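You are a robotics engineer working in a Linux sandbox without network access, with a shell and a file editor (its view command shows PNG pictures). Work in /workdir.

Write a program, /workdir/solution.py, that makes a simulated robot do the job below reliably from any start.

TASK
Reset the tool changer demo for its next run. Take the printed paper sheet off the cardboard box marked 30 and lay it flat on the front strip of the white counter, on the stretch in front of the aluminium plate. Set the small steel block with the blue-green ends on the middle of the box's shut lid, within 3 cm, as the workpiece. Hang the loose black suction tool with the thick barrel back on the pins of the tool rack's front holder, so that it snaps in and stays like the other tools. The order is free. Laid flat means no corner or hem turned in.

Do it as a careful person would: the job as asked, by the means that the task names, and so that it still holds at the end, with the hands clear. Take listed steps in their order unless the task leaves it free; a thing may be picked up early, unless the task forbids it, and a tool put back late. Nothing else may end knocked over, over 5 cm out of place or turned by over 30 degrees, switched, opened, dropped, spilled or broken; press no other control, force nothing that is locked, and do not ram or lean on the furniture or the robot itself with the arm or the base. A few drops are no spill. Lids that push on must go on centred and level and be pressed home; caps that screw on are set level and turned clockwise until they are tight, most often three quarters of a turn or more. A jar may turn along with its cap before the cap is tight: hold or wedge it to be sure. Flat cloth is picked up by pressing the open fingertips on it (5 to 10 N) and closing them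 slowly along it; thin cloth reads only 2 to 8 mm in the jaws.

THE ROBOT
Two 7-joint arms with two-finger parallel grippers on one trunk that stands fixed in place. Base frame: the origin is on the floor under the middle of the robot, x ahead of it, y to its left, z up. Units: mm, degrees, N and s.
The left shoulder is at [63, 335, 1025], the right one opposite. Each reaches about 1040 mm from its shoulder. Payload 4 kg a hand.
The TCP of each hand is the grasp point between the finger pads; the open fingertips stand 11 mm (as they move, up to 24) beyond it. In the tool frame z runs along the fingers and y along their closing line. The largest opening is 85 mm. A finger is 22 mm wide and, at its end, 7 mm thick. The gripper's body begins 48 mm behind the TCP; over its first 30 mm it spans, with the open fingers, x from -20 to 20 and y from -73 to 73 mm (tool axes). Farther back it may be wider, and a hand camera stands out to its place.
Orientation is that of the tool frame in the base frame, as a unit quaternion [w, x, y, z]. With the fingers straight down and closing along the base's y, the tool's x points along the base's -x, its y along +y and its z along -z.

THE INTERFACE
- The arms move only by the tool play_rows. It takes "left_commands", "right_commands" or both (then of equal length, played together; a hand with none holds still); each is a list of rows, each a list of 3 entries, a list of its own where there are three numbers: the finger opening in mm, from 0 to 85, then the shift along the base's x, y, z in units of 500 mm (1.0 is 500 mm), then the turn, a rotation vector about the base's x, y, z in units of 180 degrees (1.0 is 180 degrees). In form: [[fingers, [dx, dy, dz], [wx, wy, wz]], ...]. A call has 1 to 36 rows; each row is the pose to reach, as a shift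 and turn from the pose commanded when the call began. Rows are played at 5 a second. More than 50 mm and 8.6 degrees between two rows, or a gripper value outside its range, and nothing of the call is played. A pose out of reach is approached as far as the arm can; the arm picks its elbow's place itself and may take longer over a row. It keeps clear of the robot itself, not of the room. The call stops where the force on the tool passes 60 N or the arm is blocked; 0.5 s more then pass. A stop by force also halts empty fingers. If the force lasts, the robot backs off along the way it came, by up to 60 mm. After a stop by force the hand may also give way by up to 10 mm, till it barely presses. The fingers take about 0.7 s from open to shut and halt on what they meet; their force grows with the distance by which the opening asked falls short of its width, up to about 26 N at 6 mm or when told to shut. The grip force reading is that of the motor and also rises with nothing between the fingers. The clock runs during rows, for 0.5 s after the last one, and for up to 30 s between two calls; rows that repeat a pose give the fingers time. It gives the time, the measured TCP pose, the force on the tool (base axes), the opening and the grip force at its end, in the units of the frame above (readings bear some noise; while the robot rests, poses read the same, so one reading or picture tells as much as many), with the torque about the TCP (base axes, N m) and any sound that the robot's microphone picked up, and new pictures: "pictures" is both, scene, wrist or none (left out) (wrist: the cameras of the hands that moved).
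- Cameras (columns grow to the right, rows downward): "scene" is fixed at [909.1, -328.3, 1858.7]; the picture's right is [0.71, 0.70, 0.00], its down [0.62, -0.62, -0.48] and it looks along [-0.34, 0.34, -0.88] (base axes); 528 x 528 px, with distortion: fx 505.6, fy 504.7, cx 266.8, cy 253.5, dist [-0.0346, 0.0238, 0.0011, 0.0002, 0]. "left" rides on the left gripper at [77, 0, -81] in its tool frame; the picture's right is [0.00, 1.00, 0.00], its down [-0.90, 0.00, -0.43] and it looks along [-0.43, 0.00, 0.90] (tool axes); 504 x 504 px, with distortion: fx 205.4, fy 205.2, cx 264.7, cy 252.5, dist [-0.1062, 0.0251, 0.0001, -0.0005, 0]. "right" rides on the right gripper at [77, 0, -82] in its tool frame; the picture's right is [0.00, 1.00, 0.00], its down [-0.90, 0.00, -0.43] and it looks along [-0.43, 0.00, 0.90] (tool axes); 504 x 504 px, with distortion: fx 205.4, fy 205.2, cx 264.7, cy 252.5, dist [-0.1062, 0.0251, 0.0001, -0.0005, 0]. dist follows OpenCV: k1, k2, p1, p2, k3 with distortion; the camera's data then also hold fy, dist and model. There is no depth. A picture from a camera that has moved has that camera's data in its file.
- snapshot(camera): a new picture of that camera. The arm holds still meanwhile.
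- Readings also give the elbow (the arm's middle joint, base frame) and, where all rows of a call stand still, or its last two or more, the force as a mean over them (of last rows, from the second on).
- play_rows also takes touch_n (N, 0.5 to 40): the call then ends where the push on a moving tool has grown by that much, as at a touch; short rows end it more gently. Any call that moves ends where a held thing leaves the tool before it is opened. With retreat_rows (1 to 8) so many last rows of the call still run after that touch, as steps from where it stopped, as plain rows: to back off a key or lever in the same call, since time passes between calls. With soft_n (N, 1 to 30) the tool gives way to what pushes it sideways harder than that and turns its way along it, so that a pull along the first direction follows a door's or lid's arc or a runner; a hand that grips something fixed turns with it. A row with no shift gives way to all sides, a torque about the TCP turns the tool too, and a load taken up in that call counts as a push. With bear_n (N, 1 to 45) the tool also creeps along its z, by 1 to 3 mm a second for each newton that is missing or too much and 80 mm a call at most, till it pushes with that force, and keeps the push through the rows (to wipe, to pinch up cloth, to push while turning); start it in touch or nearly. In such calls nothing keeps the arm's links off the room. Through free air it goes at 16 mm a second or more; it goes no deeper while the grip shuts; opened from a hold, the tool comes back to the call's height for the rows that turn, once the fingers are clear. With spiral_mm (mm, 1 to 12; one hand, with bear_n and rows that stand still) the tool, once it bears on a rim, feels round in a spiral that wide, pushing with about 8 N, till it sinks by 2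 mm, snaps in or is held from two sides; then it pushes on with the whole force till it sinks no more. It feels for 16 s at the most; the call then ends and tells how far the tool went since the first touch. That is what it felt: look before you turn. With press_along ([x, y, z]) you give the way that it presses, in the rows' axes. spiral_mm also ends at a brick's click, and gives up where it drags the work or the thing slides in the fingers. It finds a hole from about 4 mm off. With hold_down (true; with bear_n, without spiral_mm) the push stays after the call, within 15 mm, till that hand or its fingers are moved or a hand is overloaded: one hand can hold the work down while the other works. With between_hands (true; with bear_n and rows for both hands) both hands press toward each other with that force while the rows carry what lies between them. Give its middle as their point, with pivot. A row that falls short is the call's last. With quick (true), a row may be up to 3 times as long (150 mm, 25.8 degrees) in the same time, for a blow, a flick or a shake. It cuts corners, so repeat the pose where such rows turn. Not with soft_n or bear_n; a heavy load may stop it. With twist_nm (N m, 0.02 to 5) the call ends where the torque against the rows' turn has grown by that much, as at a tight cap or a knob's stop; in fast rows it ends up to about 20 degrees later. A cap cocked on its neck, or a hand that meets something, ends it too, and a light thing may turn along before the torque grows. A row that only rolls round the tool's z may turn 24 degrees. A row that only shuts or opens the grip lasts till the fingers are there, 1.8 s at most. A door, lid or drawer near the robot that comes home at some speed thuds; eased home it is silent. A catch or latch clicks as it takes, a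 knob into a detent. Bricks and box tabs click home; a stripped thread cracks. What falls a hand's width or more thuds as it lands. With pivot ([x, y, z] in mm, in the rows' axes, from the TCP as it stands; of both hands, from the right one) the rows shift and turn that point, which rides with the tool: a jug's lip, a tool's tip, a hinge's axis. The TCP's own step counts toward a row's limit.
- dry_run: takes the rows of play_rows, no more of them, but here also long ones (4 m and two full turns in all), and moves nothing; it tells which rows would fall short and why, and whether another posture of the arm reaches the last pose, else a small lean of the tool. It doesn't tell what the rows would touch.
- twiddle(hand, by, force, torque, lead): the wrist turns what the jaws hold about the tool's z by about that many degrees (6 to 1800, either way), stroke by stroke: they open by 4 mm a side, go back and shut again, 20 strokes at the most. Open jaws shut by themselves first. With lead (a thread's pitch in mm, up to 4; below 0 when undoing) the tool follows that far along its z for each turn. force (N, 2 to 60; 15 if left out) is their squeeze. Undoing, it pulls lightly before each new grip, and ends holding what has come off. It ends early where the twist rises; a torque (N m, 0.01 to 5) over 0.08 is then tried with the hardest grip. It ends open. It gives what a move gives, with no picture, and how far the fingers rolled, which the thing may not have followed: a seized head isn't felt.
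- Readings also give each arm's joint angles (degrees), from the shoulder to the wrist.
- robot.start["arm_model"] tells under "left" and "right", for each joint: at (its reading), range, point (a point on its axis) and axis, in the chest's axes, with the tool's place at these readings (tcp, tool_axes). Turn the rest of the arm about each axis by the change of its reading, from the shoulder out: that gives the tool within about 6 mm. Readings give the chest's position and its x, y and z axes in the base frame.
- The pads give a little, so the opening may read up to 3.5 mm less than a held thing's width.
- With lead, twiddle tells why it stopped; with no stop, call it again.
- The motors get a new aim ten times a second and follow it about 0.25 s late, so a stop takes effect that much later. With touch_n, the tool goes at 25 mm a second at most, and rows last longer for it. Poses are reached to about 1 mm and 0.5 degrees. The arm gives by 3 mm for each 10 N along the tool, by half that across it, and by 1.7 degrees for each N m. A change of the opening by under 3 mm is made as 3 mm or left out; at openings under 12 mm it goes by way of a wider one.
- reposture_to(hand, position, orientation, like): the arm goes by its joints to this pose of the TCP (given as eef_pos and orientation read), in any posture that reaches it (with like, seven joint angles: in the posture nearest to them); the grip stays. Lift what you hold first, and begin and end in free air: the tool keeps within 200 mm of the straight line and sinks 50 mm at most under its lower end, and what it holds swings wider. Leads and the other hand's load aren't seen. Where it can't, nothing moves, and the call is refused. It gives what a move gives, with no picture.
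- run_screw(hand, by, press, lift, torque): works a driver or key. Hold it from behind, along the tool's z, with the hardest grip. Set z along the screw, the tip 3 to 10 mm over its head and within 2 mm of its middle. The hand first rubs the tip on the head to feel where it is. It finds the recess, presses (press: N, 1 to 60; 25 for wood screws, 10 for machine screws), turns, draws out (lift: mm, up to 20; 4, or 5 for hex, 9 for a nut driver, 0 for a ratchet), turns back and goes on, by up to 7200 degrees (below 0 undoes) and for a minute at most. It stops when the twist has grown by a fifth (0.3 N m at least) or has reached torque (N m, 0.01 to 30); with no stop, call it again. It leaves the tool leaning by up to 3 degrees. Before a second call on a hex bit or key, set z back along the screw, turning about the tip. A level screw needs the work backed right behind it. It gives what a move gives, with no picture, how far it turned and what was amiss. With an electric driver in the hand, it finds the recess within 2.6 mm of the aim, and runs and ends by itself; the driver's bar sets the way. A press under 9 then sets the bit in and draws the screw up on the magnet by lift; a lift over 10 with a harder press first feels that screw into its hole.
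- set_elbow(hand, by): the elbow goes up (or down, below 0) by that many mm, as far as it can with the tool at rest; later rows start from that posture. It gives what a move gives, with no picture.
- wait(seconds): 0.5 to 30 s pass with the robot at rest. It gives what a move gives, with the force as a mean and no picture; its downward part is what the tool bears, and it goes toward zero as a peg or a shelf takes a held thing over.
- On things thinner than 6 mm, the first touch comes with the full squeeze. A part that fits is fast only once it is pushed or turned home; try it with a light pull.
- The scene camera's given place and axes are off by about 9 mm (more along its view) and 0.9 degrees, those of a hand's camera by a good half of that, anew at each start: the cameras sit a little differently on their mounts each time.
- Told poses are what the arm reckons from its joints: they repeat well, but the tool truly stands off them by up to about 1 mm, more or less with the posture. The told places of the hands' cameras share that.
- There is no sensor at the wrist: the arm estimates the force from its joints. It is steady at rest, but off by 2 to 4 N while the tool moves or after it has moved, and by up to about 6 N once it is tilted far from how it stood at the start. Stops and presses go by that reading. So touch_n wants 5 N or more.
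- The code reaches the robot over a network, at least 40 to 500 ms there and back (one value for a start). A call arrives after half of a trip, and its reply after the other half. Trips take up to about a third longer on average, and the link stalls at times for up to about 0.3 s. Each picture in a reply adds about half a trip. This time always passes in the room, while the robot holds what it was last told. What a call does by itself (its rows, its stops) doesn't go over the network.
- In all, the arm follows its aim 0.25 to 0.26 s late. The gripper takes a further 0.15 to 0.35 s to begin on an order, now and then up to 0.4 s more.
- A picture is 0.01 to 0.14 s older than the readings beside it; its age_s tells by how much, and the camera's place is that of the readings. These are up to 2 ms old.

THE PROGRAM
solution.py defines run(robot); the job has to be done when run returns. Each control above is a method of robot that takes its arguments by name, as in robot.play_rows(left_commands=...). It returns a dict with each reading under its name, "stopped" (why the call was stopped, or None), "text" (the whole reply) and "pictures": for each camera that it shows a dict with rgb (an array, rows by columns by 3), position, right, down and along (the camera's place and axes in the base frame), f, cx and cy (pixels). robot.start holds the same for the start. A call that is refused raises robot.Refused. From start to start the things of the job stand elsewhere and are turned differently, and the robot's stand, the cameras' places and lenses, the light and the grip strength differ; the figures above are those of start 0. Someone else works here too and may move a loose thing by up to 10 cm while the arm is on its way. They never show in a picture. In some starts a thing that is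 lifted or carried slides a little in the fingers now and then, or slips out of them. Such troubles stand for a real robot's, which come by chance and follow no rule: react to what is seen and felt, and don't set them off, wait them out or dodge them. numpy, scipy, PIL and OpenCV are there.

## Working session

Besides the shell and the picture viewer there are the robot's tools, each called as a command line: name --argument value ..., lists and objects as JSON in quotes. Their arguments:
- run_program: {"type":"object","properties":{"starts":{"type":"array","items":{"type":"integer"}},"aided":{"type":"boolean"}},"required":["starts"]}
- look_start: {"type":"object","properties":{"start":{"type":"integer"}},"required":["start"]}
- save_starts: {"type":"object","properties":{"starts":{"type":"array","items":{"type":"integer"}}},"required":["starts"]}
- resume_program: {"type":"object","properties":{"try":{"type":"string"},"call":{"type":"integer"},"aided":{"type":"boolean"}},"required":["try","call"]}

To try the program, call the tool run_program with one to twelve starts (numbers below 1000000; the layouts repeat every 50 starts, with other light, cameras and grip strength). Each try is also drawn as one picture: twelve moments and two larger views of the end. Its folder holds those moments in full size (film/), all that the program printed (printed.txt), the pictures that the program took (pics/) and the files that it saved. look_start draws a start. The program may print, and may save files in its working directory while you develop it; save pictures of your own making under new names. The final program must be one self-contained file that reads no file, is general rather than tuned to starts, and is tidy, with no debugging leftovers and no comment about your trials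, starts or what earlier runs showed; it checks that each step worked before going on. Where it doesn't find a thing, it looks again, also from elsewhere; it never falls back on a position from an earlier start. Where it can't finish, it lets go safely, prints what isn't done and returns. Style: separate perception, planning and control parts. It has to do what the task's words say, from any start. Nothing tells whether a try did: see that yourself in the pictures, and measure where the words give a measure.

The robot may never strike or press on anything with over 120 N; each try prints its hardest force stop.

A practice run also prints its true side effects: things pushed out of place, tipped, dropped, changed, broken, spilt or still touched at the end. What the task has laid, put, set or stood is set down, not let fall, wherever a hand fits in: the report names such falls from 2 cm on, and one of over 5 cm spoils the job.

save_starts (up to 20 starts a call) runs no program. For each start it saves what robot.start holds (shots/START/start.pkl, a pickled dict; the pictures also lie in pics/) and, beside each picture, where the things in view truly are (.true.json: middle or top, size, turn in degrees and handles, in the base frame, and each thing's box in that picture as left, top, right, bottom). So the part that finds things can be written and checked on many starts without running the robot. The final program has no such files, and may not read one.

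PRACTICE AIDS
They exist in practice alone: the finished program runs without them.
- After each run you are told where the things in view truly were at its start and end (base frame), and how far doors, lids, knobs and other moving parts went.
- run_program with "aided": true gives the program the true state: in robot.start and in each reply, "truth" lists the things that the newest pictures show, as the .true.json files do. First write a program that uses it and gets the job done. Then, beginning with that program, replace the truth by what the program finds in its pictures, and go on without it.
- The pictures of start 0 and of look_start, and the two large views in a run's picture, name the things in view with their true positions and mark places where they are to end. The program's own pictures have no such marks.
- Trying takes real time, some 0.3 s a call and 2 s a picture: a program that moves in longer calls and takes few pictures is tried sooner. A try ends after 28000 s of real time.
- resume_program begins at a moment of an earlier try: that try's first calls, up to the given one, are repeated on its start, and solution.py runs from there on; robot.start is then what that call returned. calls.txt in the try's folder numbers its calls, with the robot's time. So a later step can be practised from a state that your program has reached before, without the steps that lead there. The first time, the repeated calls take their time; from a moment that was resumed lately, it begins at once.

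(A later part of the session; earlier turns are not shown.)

```bash
cd /workdir; ls; ls dev src; wc -l src/*; cat src/d_control.py
```

```text
__pycache__
all.txt
dev
pics
runs
shots
solution.py
src
start0
dev:
AB.pkl
S.npy
S2.npy
X.npy
X2.npy
aid.py
base.py
build.sh
c0r.npy
c17r.npy
cal.pkl
chk.py
e1.py
e2.py
e3.py
e4.py
e5.py
ed.py
gcal.py
gcal2.py
kin.py
lg.sh
m1.py
m2.py
m3.py
m4.py
mont.py
pt.py
sm.py
t1.py
t2.py
t3.py
t4.py
t5.py
t6.py
t7.py
t8.py
tl.py
vis.py
vv.py
x1.py

src:
a_geometry.py
b_perception.py
c_planning.py
d_control.py
e_job.py
  106 src/a_geometry.py
  383 src/b_perception.py
  203 src/c_planning.py
  138 src/d_control.py
  477 src/e_job.py
 1307 total
# ======================================================================================
# Control
# ======================================================================================


class Setback(Exception):
    """A step did not go as planned; the job looks again and goes on from what it finds."""


class Arm:
    """One arm with its gripper and camera. aim is the pose last commanded, pose the one measured."""

    def __init__(self, robot, side):
        self.robot = robot
        self.side = side
        self.reach = Reach(robot.start, side)
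        self._take(robot.start)
        self.aim = self.pose
        self.opening = min(self.width, FULLY_OPEN)
        self.told_mounts = []
        self.mount = None

    def _call(self, control, **arguments):
        try:
            return getattr(self.robot, control)(**arguments)
        except self.robot.Refused as refusal:
            raise Setback(f"{control} was refused: {refusal}") from refusal

    def _take(self, reply):
        w, x, y, z = reply[f"{self.side}_orientation"]
        self.pose = shift(*reply[f"{self.side}_eef_pos"])
        self.pose[:3, :3] = Rotation.from_quat([x, y, z, w]).as_matrix()
        self.width = reply[f"{self.side}_grip_width"]
        self.joints = np.array(reply[f"{self.side}_joint angles"])
        self.text = reply["text"]

    def _arrive(self, goal, reply):
        self._take(reply)
        fell_short = "out of reach" in self.text and not agree(self.pose, goal, 2, 1)
        self.aim = self.pose if reply["stopped"] or fell_short else goal
        if reply["stopped"] or not agree(self.aim, goal, 8, 4):
            raise Setback(reply["stopped"] or "a pose was out of reach")

    def _rows(self, path):
        return {f"{self.side}_commands": [
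            [float(self.opening), ((spot(pose) - spot(self.aim)) / 500).tolist(),
             (turn_vector(pose @ inv(self.aim)) / 180).tolist()] for pose in path]}

    def can_follow(self, path):
        stride = max(3, len(path) // 30 + 1)
        try:
            return "fall short" not in self._call("dry_run", **self._rows(path[::stride] + path[-1:]))["text"]
        except Setback:
            return False

    def follow(self, path):
        path = list(path) + [path[-1]]
        for first in range(0, len(path), 36):
            part = path[first:first + 36]
            self._arrive(part[-1], self._call("play_rows", **self._rows(part)))

    def move(self, goal, step=12):
        self.follow(self.reach.sweep(self.aim, goal, step))

    def travel(self, goal, things, opening=FULLY_OPEN):
        """Take the empty hand to the goal, round the things in the way."""
        def free_way():
            routes = self.reach.routes(self.aim, goal, max(self.width, opening), things)
            return next(filter(self.can_follow, islice(routes, 6)), None)

        path = free_way()
        if path is None:
            self.unwind()
            path = free_way()
        if path is None:
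            raise Setback(f"no free way for the {self.side} hand")
        self.opening = opening
        self.follow(path)

    def unwind(self):
        """Draw the hand into free air and go home by the joints, which undoes any twist of the arm."""
        x, _, z = spot(self.aim)
        with suppress(Setback):
            self.move(shift(min(0, 450 - x), 0, max(0, FREE_HEIGHT - z)) @ self.aim, step=25)
        if self.pose[2, 3] > FREE_HEIGHT - 60:
            home = self.reach.home
            orientation = np.roll(Rotation.from_matrix(home[:3, :3]).as_quat(), 1)
            with suppress(Setback):
                self._arrive(home, self._call("reposture_to", hand=self.side, position=spot(home).tolist(),
                                              orientation=orientation.tolist(), like=list(REST_POSTURE)))

    def park(self, things):
        if not agree(self.aim, self.reach.home, 5, 5):
            self.travel(self.reach.home, things)
            if np.abs(self.joints - REST_POSTURE).max() > 45:
                self.unwind()

    def set_fingers(self, opening):
        self.opening = opening
        self.follow([self.aim] * 2)

    def ease_open(self, opening):
        """Open in small steps with pauses, so that a round thing is not set rolling."""
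        for width in np.arange(self.width - 3, opening, 3.5):
            self.opening = max(width, 0)
            self.follow([self.aim] * 8)
        self.set_fingers(opening)

    def is_holding(self):
        """Whether the fingers are shut on the block or the tool, which are about equally wide."""
        return self.opening == 0 and 41 < self.width < 54

    def lower_to_touch(self, step, farthest):
        """Go down in steps till something holds the hand back; tells whether anything did."""
        for _ in range(int(farthest / step)):
            self.move(shift(z=-step) @ self.aim)
            if self.pose[2, 3] - self.aim[2, 3] > 1.25:
                return True
        return False

    def calibrate(self, shots):
        """Find the camera's mount from pictures, each with its hand pose, taken with fully open fingers."""
        self.told_mounts += [inv(hand) @ told_camera(picture) for picture, hand in shots]
        self.mount = true_mount([picture for picture, _ in shots], np.mean(self.told_mounts, axis=0))

    def view_of(self, picture, masked=True):
        hand = told_camera(picture) @ inv(np.mean(self.told_mounts, axis=0))
        return View(picture, hand @ self.mount, hand if masked else None, self.width)

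    def picture(self):
        return self._call("snapshot", camera=self.side)["pictures"][self.side]

    def look(self, masked=True):
        picture = self.picture()
        self.told_mounts.append(inv(self.pose) @ told_camera(picture))
        return self.view_of(picture, masked)
```

```bash
cd /workdir; cat src/e_job.py
```

```text
class Workplace:
    """Both arms and what they have seen: looks for things and moves them about."""

    def __init__(self, robot):
        self.arms = {side: Arm(robot, side) for side in ("left", "right")}
        self.start_shots = {side: (robot.start["pictures"][side], arm.pose) for side, arm in self.arms.items()}
        self.things = {}
        self.strip = None  # the middle of the front strip, in front of the plate
        self.engaged = None  # the arm whose hand is down at a thing or holds it
        self.load = None  # what it holds: its name, the grasp and where it was taken from

    def others(self, *names):
        return {name: pose for name, pose in self.things.items() if name in BOUNDS and name not in names}

    def park_both(self):
        for arm in self.arms.values():
            arm.park(self.others())
        return True

    def use(self, side):
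        """The arm on that side, with the other one out of its way."""
        for arm in self.arms.values():
            if arm.side != side:
                arm.park(self.others())
        return self.arms[side]

    # ---- looking

    def survey(self):
        """Calibrate the hand cameras, get a first idea of where things are, and find the strip."""
        views = []
        for arm in self.arms.values():
            side = arm.reach.outward
            overview = shift(450, 225 * side, COUNTER_HEIGHT + 350) @ turn(z=-10 * side) @ leaning(45)
            arm.unwind()
            arm.travel(overview, self.others())
            shots = [self.start_shots[arm.side], (arm.picture(), arm.pose)]
            arm.calibrate(shots)
            views += [arm.view_of(picture) for picture, _ in shots]
        for name, look in (("rack", "rack"), ("tool", "tool"), ("block", "block"),
                           ("sheet", "sheet on lid"), ("box", "sheet on lid")):
            pose = find(views, LOOKS[look]._replace(threshold=0.3))
            CHECK(name, pose)  #DEV
            if pose is not None:
                self.things[name] = pose
        rack = self.measure_rack()
        for y in (-100, 100, -250):
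            view = self.look_down_on(np.array([450, y, COUNTER_HEIGHT]), 400, (-18, -12))
            edge = view and find_counter_edge(view)
            if edge is not None:
                self.strip = edge @ shift(12 + STRIP_DEPTH / 2, placed(inv(edge), spot(rack))[1] + np.mean(PLATE_SPAN))
                return True
        raise Setback("the counter's edge is not to be seen")

    def look_at(self, target, offsets, side):
        """A view of the target from the first of the offsets that the hand can reach, or None."""
        arm = self.arms[side]
        goal = arm.reach.viewpoint(arm.mount, target, offsets, self.others())
        if goal is None:
            return None
        self.use(side).travel(goal, self.others())
        return arm.look()

    def look_down_on(self, target, distance, slants):
        for side in ("left", "right") if target[1] > 0 else ("right", "left"):
            facing = turn(z=self.arms[side].reach.bearing(target))
            view = self.look_at(target, [placed(facing @ turn(y=-slant), (0, 0, distance)) for slant in slants], side)
            if view is not None:
                return view
        return None

    def views_along_counter(self):
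        stations = [(560, y) for y in (-520, -260, -10, 250)] + [(760, y) for y in (130, -130, -330)]
        return filter(None, (self.look_down_on(np.array([x, y, COUNTER_HEIGHT + 100]), 300, (20, 35, 50))
                             for x, y in stations))

    def likely_places(self, name, looks):
        """Where the thing was last seen, then wherever a search along the counter shows its like."""
        if name in self.things:
            yield self.things[name]
            yield shift(-50, -40, 50) @ self.things[name]
        for view in self.views_along_counter():
            yield from (pose for pose in (find([view], LOOKS[look]) for look in looks) if pose is not None)

    def locate(self, name, looks, slants=(15, 30, 45, 60)):
        """Where the thing is now: its pose, which of the looks it has, and the close view that shows it."""
        for guess in self.likely_places(name, looks):
            view = self.look_down_on(spot(guess), 230, slants)
            for look in looks if view else []:
                pose = find([view], LOOKS[look])
                if pose is not None and apart(pose, guess)[0] < 150:
                    self.things[name] = pose
                    CHECK(name, pose)  #DEV
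                    return pose, look, view
        raise Setback(f"the {name} is nowhere to be seen")

    def measure_rack(self):
        """The rack's exact pose, from over its left side, where the pins stand against the counter."""
        rack, _, _ = self.locate("rack", ["rack"], slants=(35, 50))
        views = []
        for offset in ((-85, 55, 90), (-35, 40, 75), (-55, 70, 55)):
            offsets = [placed(attitude(rack), offset) - (back, 0, 0) for back in (0, 15, 30, 50)]
            views += filter(None, [self.look_at(placed(rack, (0, 20, -20)), offsets, "right")])
            rack = find_holder(views, rack) if views else None
            if rack is None:
                raise Setback("the front holder's pins are not to be seen")
            self.things["rack"] = rack
            CHECK("rack", rack)  #DEV
        return rack

    def clear_place(self, along, side):
        """A place on the front strip, turned to suit the arm on that side."""
        point = placed(self.strip, (0, along, 0))
        return shift(*point) @ turn(z=self.arms[side].reach.bearing(point))

    def block_stopovers(self):
        """Places beside the sheet's stretch from which the left hand can take the block to the box."""
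        stops = [self.clear_place(along, "left") for along in (-190, 210)]
        return [(100 + apart(stop, self.things["block"])[0] / 10, stop) for stop in stops]

    # ---- handling

    def choose(self, name, options):
        """The cheapest of the transfers that an arm can do."""
        things, opening = self.others(name), OPENINGS[name]
        for option in sorted(options, key=lambda option: option.cost):
            arm = self.arms[option.side]
            pick, place = self.things[name] @ option.grasp, option.goal @ option.grasp
            if workable(arm.reach, pick, opening, things) and workable(arm.reach, place, opening, things):
                path = carry_path(arm.reach, name, option.grasp, HOVER @ pick, HOVER @ place, things)
                if path and arm.can_follow(arm.reach.sweep(arm.aim, pick) + path):
                    return option
        for arm in self.arms.values():
            arm.unwind()
        raise Setback(f"no hand can take the {name} where it lies")

    def grip(self, name, arm, grasp):
        """From the approach pose: go in, unless the fingers come down on something, and shut them."""
        self.engaged, self.load = arm, (name, grasp, self.things[name])
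        arm.move(self.things[name] @ grasp, step=8)
        NOTE('in', *apart(arm.aim, arm.pose))  #DEV
        if not agree(arm.aim, arm.pose, 4, 4):
            raise Setback(f"the fingers met something on their way to the {name}")
        arm.set_fingers(0)
        NOTE('grip', arm.width)  #DEV
        self.check_grip(name, arm)

    def pick(self, name, arm, grasp):
        """Grip the thing, if a last look shows it still in its place, and lift it a little."""
        pose = self.things[name]
        arm.travel(pose @ grasp @ APPROACH, self.others(), OPENINGS[name])
        if not still_there(arm.look(), f"{name} on lid" if pose[2, 3] > LID_HEIGHT - 5 else name, pose):
            raise Setback(f"the {name} is no longer where it was")
        self.grip(name, arm, grasp)
        arm.move(HOVER @ arm.aim, step=6)
        self.check_grip(name, arm)

    @staticmethod
    def check_grip(name, arm):
        if not arm.is_holding():
            raise Setback(f"the {name} is not in the fingers")

    def carry(self, name, arm, grasp, goal):
        """Take a held thing to the goal, no higher than the things on the way call for."""
        path = carry_path(arm.reach, name, grasp, arm.aim, goal @ grasp, self.others(name))
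        if path is None:
            raise Setback(f"no free way for the {name}")
        try:
            arm.follow(path)
        finally:
            last_held = arm.aim @ inv(grasp)
            self.things[name] = shift(z=LOOKS[name].height - last_held[2, 3]) @ last_held

    def transfer(self, name, options):
        option = self.choose(name, options)
        NOTE(option)  #DEV
        arm = self.use(option.side)
        self.pick(name, arm, option.grasp)
        self.carry(name, arm, option.grasp, HOVER @ option.goal)
        self.check_grip(name, arm)
        self.set_down(name, arm, option.goal)

    def set_down(self, name, arm, goal):
        """Lower the thing till it is felt to rest, then let go and draw back."""
        if not arm.lower_to_touch(2, 32):
            raise Setback(f"there is nothing under the {name} to set it on")
        NOTE('down', (arm.aim @ inv(self.load[1]))[2, 3] - goal[2, 3])  #DEV
        arm.ease_open(min(arm.width + 17, FULLY_OPEN))
        self.things[name] = goal
        self.draw_back(arm, arm.aim @ APPROACH)

    def draw_back(self, arm, pose):
        self.load = None
        arm.move(pose, step=8)
        self.engaged = None

    def recover(self):
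        """After a setback: put back what a hand still holds, and draw that hand clear."""
        arm = self.engaged
        if arm is None:
            return
        arm.set_fingers(arm.opening)
        if self.load and arm.is_holding():
            name, grasp, origin = self.load
            if not agree(arm.aim, origin @ grasp, 20, 5):
                self.carry(name, arm, grasp, HOVER @ origin)
            self.set_down(name, arm, origin)
        else:
            self.engaged = self.load = None
            arm.move(shift(z=15) @ arm.aim @ APPROACH)


class SheetStep:
    """Slide the sheet over the box's front, take it by the overhang and lay it on the strip."""

    goal = "the sheet is laid flat on the counter's front strip"

    def __init__(self, place):
        self.place = place
        self.stretch_is_clear = False

    def advance(self):
        place = self.place
        if not self.stretch_is_clear:
            self.clear_stretch()
        sheet, look, view = place.locate("sheet", ["sheet on lid", "sheet"], slants=(40, 50, 60))
        if look == "sheet on lid":
            self.take_off_box(sheet, view)
        elif self.in_place(sheet):
            return True
        else:
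            self.slide(sheet, look, spot(sheet), spot(place.strip) - spot(sheet))
        return False

    def clear_stretch(self):
        """Put the block aside if it lies where the sheet is to go."""
        place = self.place
        view = place.look_down_on(placed(place.strip, (30, 0, 0)), 260, (15, 30))
        block = view and find([view], LOOKS["block"])
        CHECK("block", block)  #DEV
        if block is not None:
            place.things["block"] = block
            if -135 < placed(inv(place.strip), spot(block))[1] < 175:
                place.locate("block", ["block"])
                place.transfer("block", block_transfers(place.block_stopovers()))
        self.stretch_is_clear = True

    def in_place(self, sheet):
        corners = np.abs(placed(inv(self.place.strip), sheet_corners(sheet)))
        return np.all(corners[:, :2] < (STRIP_DEPTH / 2 - 15, np.ptp(PLATE_SPAN) / 2 - 10))

    def take_off_box(self, sheet, view):
        box = find_box_under(view, sheet)
        CHECK("box", box)  #DEV
        if box is None:
            box = shift(*spot(sheet)) @ attitude(near_edge(sheet, self.place.strip))
        self.place.things["box"] = box
        edge = near_edge(sheet, box)
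        overhang = -placed(inv(box), spot(edge))[0] - BOX_HALF[0]
        NOTE('overhang', overhang)  #DEV
        if overhang < 22:
            self.slide(sheet, "sheet on lid", spot(sheet) + 30 * box[:3, 0], (overhang - 33) * box[:3, 0])
        else:
            self.lay_down(self.pinch(edge), apart(edge, sheet)[0])

    def slide(self, sheet, look, point, way):
        """Rest two fingertips on the sheet, lightly enough not to crease it, and draw it along."""
        arm = self.place.use("left")
        press = shift(*point) @ attitude(self.place.strip) @ leaning(35) @ shift(8, 0, -finger_reach(FULLY_OPEN))
        arm.travel(press @ APPROACH, self.place.others())
        if not still_there(arm.look(), look, sheet):
            raise Setback("the sheet is no longer where it was")
        self.place.engaged = arm
        arm.move(shift(z=6) @ press)
        if not arm.lower_to_touch(1, 12):
            raise Setback("the fingertips did not meet the sheet")
        arm.move(shift(*way) @ arm.aim, step=2)
        self.place.things["sheet"] = shift(*way) @ sheet
        self.place.draw_back(arm, shift(z=30) @ arm.aim)

    def pinch(self, edge):
        """Scoop up the overhanging edge with the lower finger while the upper one comes down on it."""
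        arm = self.place.use("left")
        arm.park(self.place.others())
        arm.travel(edge @ shift(-35, 0, -28) @ sheet_pinch(26, 46), self.place.others(), 46)
        self.place.engaged = arm
        for depth, opening in ((32, 46), (20, 30), (12, 14), (6, 0)):
            arm.opening = opening
            arm.move(edge @ shift(13, 0, -depth) @ sheet_pinch(26, opening), step=8)
        arm.set_fingers(0)
        NOTE('pinch', arm.width)  #DEV
        if arm.width < 0.4:
            arm.set_fingers(30)
            arm.move(shift(*-35 * edge[:3, 0]) @ arm.aim)
            raise Setback("the sheet is not in the fingers")
        return arm

    def lay_down(self, arm, half_length):
        """Let the far edge touch first, lower the held edge, then roll the fingers out from under it."""
        landing = self.place.strip @ shift(15 - half_length, 0, 3)
        self.place.things["sheet"] = self.place.strip @ shift(x=60)
        arm.move(shift(-10, 0, 25) @ arm.aim, step=8)
        arm.move(landing @ shift(20, 0, 90) @ sheet_pinch(30, 0), step=15)
        arm.move(landing @ shift(10, 0, 40) @ sheet_pinch(30, 0), step=8)
        arm.move(landing @ sheet_pinch(40, 0), step=5)
        for slope, opening in ((40, 16), (50, 24), (60, 30), (70, 30), (80, 30)):
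            arm.opening = opening
            arm.move(landing @ shift(x=20 - slope / 2) @ sheet_pinch(slope, opening), step=2)
        arm.move(landing @ shift(-60, 0, 2) @ sheet_pinch(80, 30), step=5)
        self.place.draw_back(arm, shift(z=60) @ arm.aim)


class BlockStep:
    """Set the block on the middle of the lid, by way of a stop on the counter if one grasp won't do."""

    goal = "the block is set on the middle of the box's lid"

    def __init__(self, place):
        self.place = place

    def advance(self):
        place = self.place
        box, _, view = place.locate("box", ["box"], slants=(40, 50, 60))
        block = find([view], LOOKS["block on lid"])
        CHECK("block", block)  #DEV
        if block is not None and np.all(np.abs(placed(inv(box), spot(block))[:2]) < BOX_HALF + 5):
            place.things["block"] = block
            if apart(block, box)[0] < 18:
                return True
        else:
            place.locate("block", ["block"])
        facing = shift(*spot(box)) @ attitude(place.strip)
        on_lid = [(abs(yaw) / 5, facing @ turn(z=yaw)) for yaw in range(-45, 46, 15)]
        place.transfer("block", block_transfers(on_lid + place.block_stopovers()))
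        return False


class ToolStep:
    """Turn the tool on the counter till it can be taken by its head, then push it onto the pins."""

    goal = "the suction tool is snapped onto the rack's front holder"

    def __init__(self, place):
        self.place = place
        self.at_rack = False

    def advance(self):
        place, arm = self.place, self.place.arms["right"]
        seat = place.things["rack"] @ SEAT_TILT
        if self.at_rack:
            tool = self.inspect(seat, [(-70, 110, 40), (-90, 100, 50), (-120, 100, 50)])
            NOTE('hung', tool is not None and VEC(inv(seat) @ tool))  #DEV
            if tool is not None and agree(tool, seat, 6, 6) and abs(turn_vector(inv(seat) @ tool)[0]) < 3:
                return True
            if tool is not None and agree(tool, seat, 15, 15):
                self.push_home(arm, tool, seat)
                return False
            self.at_rack = False
        rough, _, _ = place.locate("tool", ["tool"])
        tool = self.inspect(rough, [(0, 115, 90), (-40, 95, 100), (40, 95, 100), (0, 70, 120)])
        if tool is not None and workable(arm.reach, tool @ HANGING_GRASP, OPENINGS["tool"], place.others("tool")):
            place.things["tool"] = tool
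            self.hang(place.use("right"), seat)
        else:
            tool = place.things["tool"] = rough if tool is None else tool
            place.transfer("tool", tool_transfers(tool, [place.clear_place(-300, "right")]))
        return False

    def inspect(self, rough, offsets):
        """The tool's exact pose from a look at its end face, or None."""
        view = self.place.look_at(spot(rough), placed(attitude(rough), offsets), "right")
        tool = None if view is None else find_head(view, rough)
        CHECK("tool", tool)  #DEV
        return tool

    def hang(self, arm, seat):
        self.place.pick("tool", arm, HANGING_GRASP)
        self.see_held(arm)
        self.place.carry("tool", arm, HANGING_GRASP, seat @ shift(z=40))
        self.at_rack, before_pins = True, arm.aim
        try:
            self.snap_in(arm, seat, self.feel_for_pins(arm, seat, self.line_up(arm, seat)))
        except Setback:
            arm.move(before_pins, step=4)
            raise
        self.let_go(arm, seat)

    def push_home(self, arm, tool, seat):
        """Take hold of a tool that hangs loose on the pins and snap it in."""
        arm.travel(tool @ HANGING_GRASP @ APPROACH, self.place.others(), 58)
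        self.place.grip("tool", arm, HANGING_GRASP)
        try:
            self.snap_in(arm, seat, seat @ HANGING_GRASP)
        finally:
            self.let_go(arm, seat)

    def let_go(self, arm, seat):
        arm.ease_open(58)
        self.place.things["tool"] = seat
        self.place.draw_back(arm, arm.aim @ APPROACH)

    @staticmethod
    def see_held(arm):
        """The exact pose of the tool in the hand."""
        expected = arm.pose @ inv(HANGING_GRASP)
        tool = find_head(arm.look(masked=False), expected)
        CHECK("tool", tool)  #DEV
        if tool is None or not agree(tool, expected, 12, 15):
            raise Setback("the tool has shifted in the fingers")
        NOTE('in hand', VEC(inv(expected) @ tool))  #DEV
        return tool

    def line_up(self, arm, seat):
        """Bring the holes just before the pins by sight; gives the hand pose that would seat the tool."""
        ready = seat @ shift(z=18)
        for _ in range(4):
            tool = self.see_held(arm)
            grasp, miss = inv(tool) @ arm.aim, placed(inv(ready), spot(tool))
            NOTE('ready', VEC(inv(ready) @ tool))  #DEV
            if norm(miss[:2]) < 0.7 and agree(tool, ready, 2.5, 1.2):
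                break
            arm.move(ready @ grasp, step=5)
        return seat @ grasp

    @staticmethod
    def feel_for_pins(arm, seat, home):
        """Bear lightly on the pins' tips and circle till they enter; gives the corrected seating pose."""
        def at(x, y, out):
            return shift(*seat[:3, :3] @ (x, y, out)) @ home

        arm.move(at(0, 0, 9.5), step=1.5)
        for radius in (0, 1.5, 2.5, 3.5, 4.5, 5.5):
            if radius:
                arm.follow([at(radius * np.cos(a), radius * np.sin(a), 9.5) for a in np.linspace(0, 2 * np.pi, 16)]
                           + [at(0, 0, 9.5)])
            x, y, out = (spot(arm.pose) - spot(home)) @ seat[:3, :3]
            NOTE('feel', radius, x, y, out)  #DEV
            if out < 11.5:
                return at(x, y, 0)
        raise Setback("the pins did not find the tool's holes")

    def snap_in(self, arm, seat, home):
        """Push ever harder, by aiming the springy arm beyond the seat, till the catch is heard."""
        for beyond in (0, 12, 18, 22, 26, 32):
            arm.move(shift(*-beyond * seat[:3, 2]) @ home, step=2)
            NOTE('push', beyond, (spot(arm.pose) - spot(home)) @ seat[:3, 2])  #DEV
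            if "snap" in arm.text or "click" in arm.text:
                break
        arm.move(home, step=3)
        tool = self.see_held(arm)
        NOTE('seated', VEC(inv(seat) @ tool))  #DEV
        if not agree(tool, seat, 5, 6):
            raise Setback("the tool did not go onto the pins")


def pursue(place, advance, attempts):
    """Repeat a step's look-and-act cycle till it sees its goal reached."""
    for _ in range(attempts):
        try:
            place.recover()
            if advance():
                return True
        except Setback as setback:
            print(f"Setback: {setback}.")
    return False


def run(robot):
    place = Workplace(robot)
    steps = [SheetStep(place), BlockStep(place), ToolStep(place)]
    done = [False] * len(steps)
    if pursue(place, place.survey, 3):
        for attempts in (12, 6):  # the second round checks that everything still holds
            done = [pursue(place, step.advance, attempts) for step in steps]
    pursue(place, place.park_both, 3)
    for step, reached in zip(steps, done):
        print(("Done: " if reached else "Not done: ") + step.goal)
```

```bash
cd /workdir; cat src/a_geometry.py src/c_planning.py
```

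```text
"""Reset the tool changer demo.

The sheet goes from the box onto the counter, the steel block onto the box's lid and the
suction tool onto the rack's front holder. Lengths are in mm and angles in degrees. A pose is
a 4 x 4 matrix in the base frame; a grasp is the hand's pose in the frame of the thing held.
"""
from collections import namedtuple
from contextlib import suppress
from itertools import islice, product

import cv2
import numpy as np
from numpy.linalg import inv, norm
from scipy.ndimage import gaussian_filter1d
from scipy.optimize import least_squares
from scipy.spatial.transform import Rotation

# ======================================================================================
# Geometry
# ======================================================================================


def shift(x=0.0, y=0.0, z=0.0):
    pose = np.eye(4)
    pose[:3, 3] = x, y, z
    return pose


def turn(x=0.0, y=0.0, z=0.0):
    """Turn by a rotation vector."""
    pose = np.eye(4)
    pose[:3, :3] = cv2.Rodrigues(np.radians([x, y, z], dtype=float))[0]
    return pose


def spot(pose):
    return pose[:3, 3]


def attitude(pose):
    return shift(*-spot(pose)) @ pose


def turn_vector(pose):
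    return Rotation.from_matrix(pose[:3, :3]).as_rotvec(degrees=True)


def heading(vector):
    return np.degrees(np.arctan2(vector[1], vector[0]))


def placed(pose, points):
    return np.asarray(points, float) @ pose[:3, :3].T + spot(pose)


def apart(first, second):
    """Distance and angle between two poses."""
    between = inv(first) @ second
    return norm(spot(between)), norm(turn_vector(between))


def agree(first, second, distance, angle):
    gap, twist = apart(first, second)
    return gap <= distance and twist <= angle


def lattice(xs, ys, zs):
    return np.array(list(product(*map(np.atleast_1d, (xs, ys, zs)))), float)


# ======================================================================================
# The things' shapes
# ======================================================================================
# sheet: origin in its middle, x toward the title.
# box:   origin in the middle of the lid, x away from the side marked 30.
# block: origin in the middle of its foot, x through the blue-green ends.
# tool:  origin on its axis between the pin holes, y toward the head's end face, holes facing -z.
# rack:  origin where the front holder takes the tool's origin, x along the rack to the back.
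# edge:  origin on the counter's front edge, x onto the counter.

COUNTER_HEIGHT = 850.0
LID_HEIGHT = COUNTER_HEIGHT + 68.0
SEAT_HEIGHT = COUNTER_HEIGHT + 200.6
SEAT_TILT = turn(x=45)
SHEET_HALF = np.array([53.5, 82.5])
BOX_HALF = np.array([55.5, 84.0])
BLOCK_WIDTH = 47.0
TOOL_RADIUS = 24.0
TOOL_MIDDLE = shift(y=-35)
END_FACE = 7.5
PROBE_TIP = (74.5, -68.8, 0.6)  # of the next tool on the rack, from the front holder's tilted seat
STRIP_DEPTH = 250.0
PLATE_SPAN = (23.0, 313.0)  # along the counter, leftward from the rack's origin
FULLY_OPEN = 85.0


def roll_of(tool):
    """How far a lying tool is rolled from having its holes straight down."""
    return heading((tool[2, 2], -tool[2, 0]))


def finger_reach(opening):
    """How far the fingertips stand beyond the TCP; they swing on parallel links."""
    return np.sqrt(57.15 ** 2 - (opening / 2 - 4.9) ** 2) - 32.5


# ======================================================================================
# Planning
# ======================================================================================

Transfer = namedtuple("Transfer", "cost side grasp goal")

APPROACH = shift(z=-60)  # from a grasp back to where the hand waits and looks
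HOVER = shift(z=15)  # from where a thing rests up to where it is carried
FREE_HEIGHT = COUNTER_HEIGHT + 300  # above everything on the counter
REST_POSTURE = (0, -15, 0, 105, 0, 65, 0)  # joint angles with the elbow up and the wrist untwisted
OPENINGS = {"block": 66.0, "tool": 64.0}
BOUNDS = {  # boxes round each thing, as lowest and highest corners in its own frame
    "block": [((-25, -24, 0), (25, 24, 19))],
    "tool": [((-24, -78, -24), (24, 8, 24))],
    "box": [((-56, -84, -68), (56, 84, 0))],
    "rack": [((-40, 3, -200), (280, 75, 6)), ((50, -55, -55), (280, 25, 25)),  # frame and tools
             ((-140, 375, -200), (300, 800, -175)), ((60, 360, -200), (300, 800, 60)),  # a laptop on either side
             ((-140, -800, -200), (300, -370, -175)), ((40, -800, -200), (300, -350, 60))],
}


def leaning(lean):
    """A hand with its camera toward x, whose fingers lean from straight down toward x."""
    return turn(y=-lean) @ turn(x=180)


def block_grasp(lean):
    """Across the block, with the fingertips just clear of the surface below."""
    sine, cosine = np.sin(np.radians(lean)), np.cos(np.radians(lean))
    return shift(-11 * sine, 0, 3 + finger_reach(BLOCK_WIDTH) * cosine + 11 * abs(sine)) @ leaning(lean)


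def tool_grasp(along, roll, pitch, depth, camera_side=1):
    """Across the tool at y = along, with the fingertips depth beyond its axis."""
    return (shift(y=along) @ turn(y=roll) @ turn(z=90 * camera_side) @ leaning(pitch)
            @ shift(z=depth - finger_reach(2 * TOOL_RADIUS)))


# By the head, so that the push goes along the pins, and rolled away from the next tool on the rack.
HANGING_GRASP = tool_grasp(-8, -25, 0, 9)


def sheet_pinch(slope, opening):
    """A hand that closes from above and below, with its lower fingertip's outer edge at the origin."""
    return leaning(90 - slope) @ turn(z=90) @ shift(0, -opening / 2 - 7, -finger_reach(opening))


def room_round(points, things):
    """Each point's distance from the counter or the nearest of the given things."""
    room = points[:, 2] - COUNTER_HEIGHT
    for name, pose in things.items():
        local = placed(inv(pose), points)
        for low, high in BOUNDS[name]:
            room = np.minimum(room, norm(local - np.clip(local, low, high), axis=1))
    return room


def clearance(hand, opening, things):
    """Least room between the hand, taken as a set of balls, and the counter or the given things."""
    side, reach = opening / 2, finger_reach(opening)
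    balls = [(lattice((-11, 11), (-side - 7, side + 7), reach), 0),
             (lattice(0, (-side - 16, side + 16), reach - 42), 14),
             (lattice(0, (-side / 3 - 44, side / 3 + 44), -62), 16),
             (lattice(0, 0, -85), 39), (lattice(0, 0, range(-130, -320, -45)), 48), (lattice(77, 0, -98), 26)]
    centres = placed(hand, np.concatenate([points for points, _ in balls]))
    radii = np.concatenate([np.full(len(points), radius) for points, radius in balls])
    return (room_round(centres, things) - radii).min()


class Reach:
    """What one arm can reach with its elbow up, and the ways there."""

    def __init__(self, start, side):
        model = start["arm_model"][side]
        shoulder, elbow, wrist = np.array(model["point"])[[1, 3, 5]]
        self.upper_arm, self.forearm, self.hand = norm(np.diff([shoulder, elbow, wrist, model["tcp"]], axis=0), axis=1)
        self.shoulder = start["chest position"] + shoulder @ np.array(start["chest axes"])
        self.outward = np.sign(self.shoulder[1])
        self.home = shift(400, 380 * self.outward, FREE_HEIGHT) @ leaning(25)

    def bearing(self, point):
        return heading(point - self.shoulder)

    def split(self, pose):
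        """The hand's twist about the vertical, from facing away from the shoulder, and its tilt."""
        upright = turn(z=-self.bearing(spot(pose))) @ attitude(pose) @ turn(x=180)
        twist = heading((upright[0, 0] + upright[1, 1], upright[1, 0] - upright[0, 1]))
        return np.append(twist, turn_vector(turn(z=-twist) @ upright))

    def slack(self, pose):
        """Roughly how many degrees the arm's joints stay off their limits."""
        line = spot(pose) - self.hand * pose[:3, 2] - self.shoulder
        span = norm(line)
        cosine = (span ** 2 + self.forearm ** 2 - self.upper_arm ** 2) / (2 * span * self.forearm)
        dip = np.degrees(np.arccos(np.clip(cosine, -1, 1)) - np.arcsin(line[2] / span))
        forearm = (turn(z=heading(line)) @ turn(y=dip))[:3, 0]
        bend = np.degrees(np.arccos(np.clip(forearm @ pose[:3, 2], -1, 1)))
        return min((self.upper_arm + self.forearm - 5 - span) / 2, (span - 270) / 4, 113 - bend,
                   150 - abs(self.split(pose)[0]))

    def sweep(self, start, goal, step=35):
        """Poses along the straight line that turn the hand the way round that its wrist allows."""
        first, last = self.split(start), self.split(goal)
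        swing = abs(self.bearing(spot(goal)) - self.bearing(spot(start)))
        count = 1 + int(max(apart(start, goal)[0] / step, (norm(last - first) + 1.5 * swing) / 7))
        return [shift(*point) @ turn(z=self.bearing(point) + angles[0]) @ turn(*angles[1:]) @ turn(x=180)
                for point, angles in zip(np.linspace(spot(start), spot(goal), count + 1)[1:],
                                         np.linspace(first, last, count + 1)[1:])]

    def routes(self, start, goal, opening, things):
        """Free ways from start to goal, the direct one first."""
        least_room = min(12, clearance(start, opening, things) - 1, clearance(goal, opening, things) - 1)
        least_slack = min(0, self.slack(start) - 2, self.slack(goal) - 2)
        detours = [np.eye(4), shift(-25, 0, 45), shift(-70, 0, 20), shift(-70, 0, 100), shift(-170, 0, 140)]
        for first, second in sorted(product(range(len(detours)), repeat=2), key=sum):
            stops = [start, detours[first] @ start, detours[second] @ goal, goal]
            path = [pose for leg in zip(stops, stops[1:]) for pose in self.sweep(*leg)]
            if all(self.slack(pose) >= least_slack and clearance(pose, opening, things) >= least_room
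                   for pose in path):
                yield path

    def viewpoint(self, mount, target, offsets, things):
        """A hand pose that shows the target from the first of the offsets that allows it, or None."""
        for offset in offsets:
            slant = heading((offset[2], norm(offset[:2])))
            camera = shift(*target + offset) @ turn(z=heading(offset) + 180) @ leaning(slant)
            hands = [camera @ turn(z=roll) @ turn(x=-pitch) @ inv(mount)
                     for roll, pitch in product(range(0, 360, 15), (5, 15, 25))]
            hands = [hand for hand in hands if self.slack(hand) > 3 and clearance(hand, FULLY_OPEN, things) > 15]
            if hands:
                return min(hands, key=self.strain)
        return None

    def strain(self, pose):
        return abs(self.split(pose)[0]) / 5 + max(0, 20 - self.slack(pose))


def way_to_level(hand, level, back):
    """Stops that draw the hand back and take it to a height; where it has far to sink, it draws back first."""
    rise = level - hand[2, 3]
    if rise > -30:
        return [hand, shift(z=rise) @ hand, shift(-back, 0, rise) @ hand]
    return [hand] + [shift(-110 - back / 3, 0, z) @ hand for z in (0, rise)]


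def carry_path(reach, name, grasp, start, goal, things):
    """A way for the hand that keeps the held thing low over the counter as long as it can, or None."""
    (low, high), = BOUNDS[name]
    load = placed(inv(grasp), lattice(*np.linspace(low, high, 4).T))

    def margins(pose):
        return [clearance(pose, BLOCK_WIDTH, things), room_round(placed(pose, load), things).min(), reach.slack(pose)]

    least = np.min([(4, 6, 1), margins(start), margins(goal)], axis=0) - 1
    for rise, first_back, last_back in product((0, 40, 70, 100), (0, 70, 150), (0, 70, 150)):
        level = min(start[2, 3], goal[2, 3]) + rise
        stops = way_to_level(start, level, first_back) + way_to_level(goal, level, last_back)[::-1]
        path = [pose for leg in zip(stops, stops[1:]) for pose in reach.sweep(*leg, step=18)]
        if all(np.all(margins(pose) > least) for pose in path):
            return path
    return None


def block_transfers(goals):
    """Ways to take the block to one of the goals, each given as (cost, pose); best by its steel sides."""
    return [Transfer(cost + abs(lean) / 2 + quarter % 2 * 20, side,
                     turn(z=90 * quarter) @ block_grasp(lean), goal @ turn(z=-90 * quarter))
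            for (cost, goal), side, quarter, lean
            in product(goals, ("left", "right"), range(4), (-20, 0, 15, 25, 35, 45, 55, 63))]


def tool_transfers(tool, places):
    """Ways to lay the tool down anew, cheapest where it then lies ready for the hanging grasp."""
    rolls = (-35, -20, -10, -5, 0, 5, 10, 20, 35)
    rolled = roll_of(tool)
    options = []
    for pick_roll, pitch, depth, camera_side in product(rolls, (0, -30, 30, -45, 45), (13, 5), (1, -1)):
        grasp = tool_grasp(-52, pick_roll - rolled, pitch, depth, camera_side)
        for place_roll, place, yaw in product(rolls, places, (0, -25, 25, -60, 60, -110, 110)):
            new_roll = (rolled + place_roll - pick_roll + 180) % 360 - 180
            cost = (3 * abs(new_roll - 9) + abs(yaw) - depth - camera_side
                    + (abs(pick_roll) + abs(place_roll) + abs(pitch)) / 5)
            goal = shift(z=TOOL_RADIUS) @ place @ turn(z=yaw) @ inv(TOOL_MIDDLE) @ turn(y=new_roll)
            options += [Transfer(cost, "right", grasp, goal), Transfer(cost + 60, "left", grasp, goal)]
    return options


def workable(reach, hand, opening, things):
    """Whether the hand can go in to this pose and out again."""
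    return all(reach.slack(pose) > 2 and clearance(pose, opening, things) > 1
               for pose in (hand, hand @ shift(z=-25), hand @ APPROACH))


def near_edge(sheet, box):
    """The middle of the sheet's edge toward the box's front, with x pointing into the sheet."""
    edges = [sheet @ turn(z=90 * k) @ shift(x=-SHEET_HALF[k % 2]) for k in range(4)]
    return max(edges, key=lambda edge: edge[:3, 0] @ box[:3, 0])


def sheet_corners(sheet):
    return placed(sheet, lattice((-1, 1), (-1, 1), 0) * (*SHEET_HALF, 0))
```

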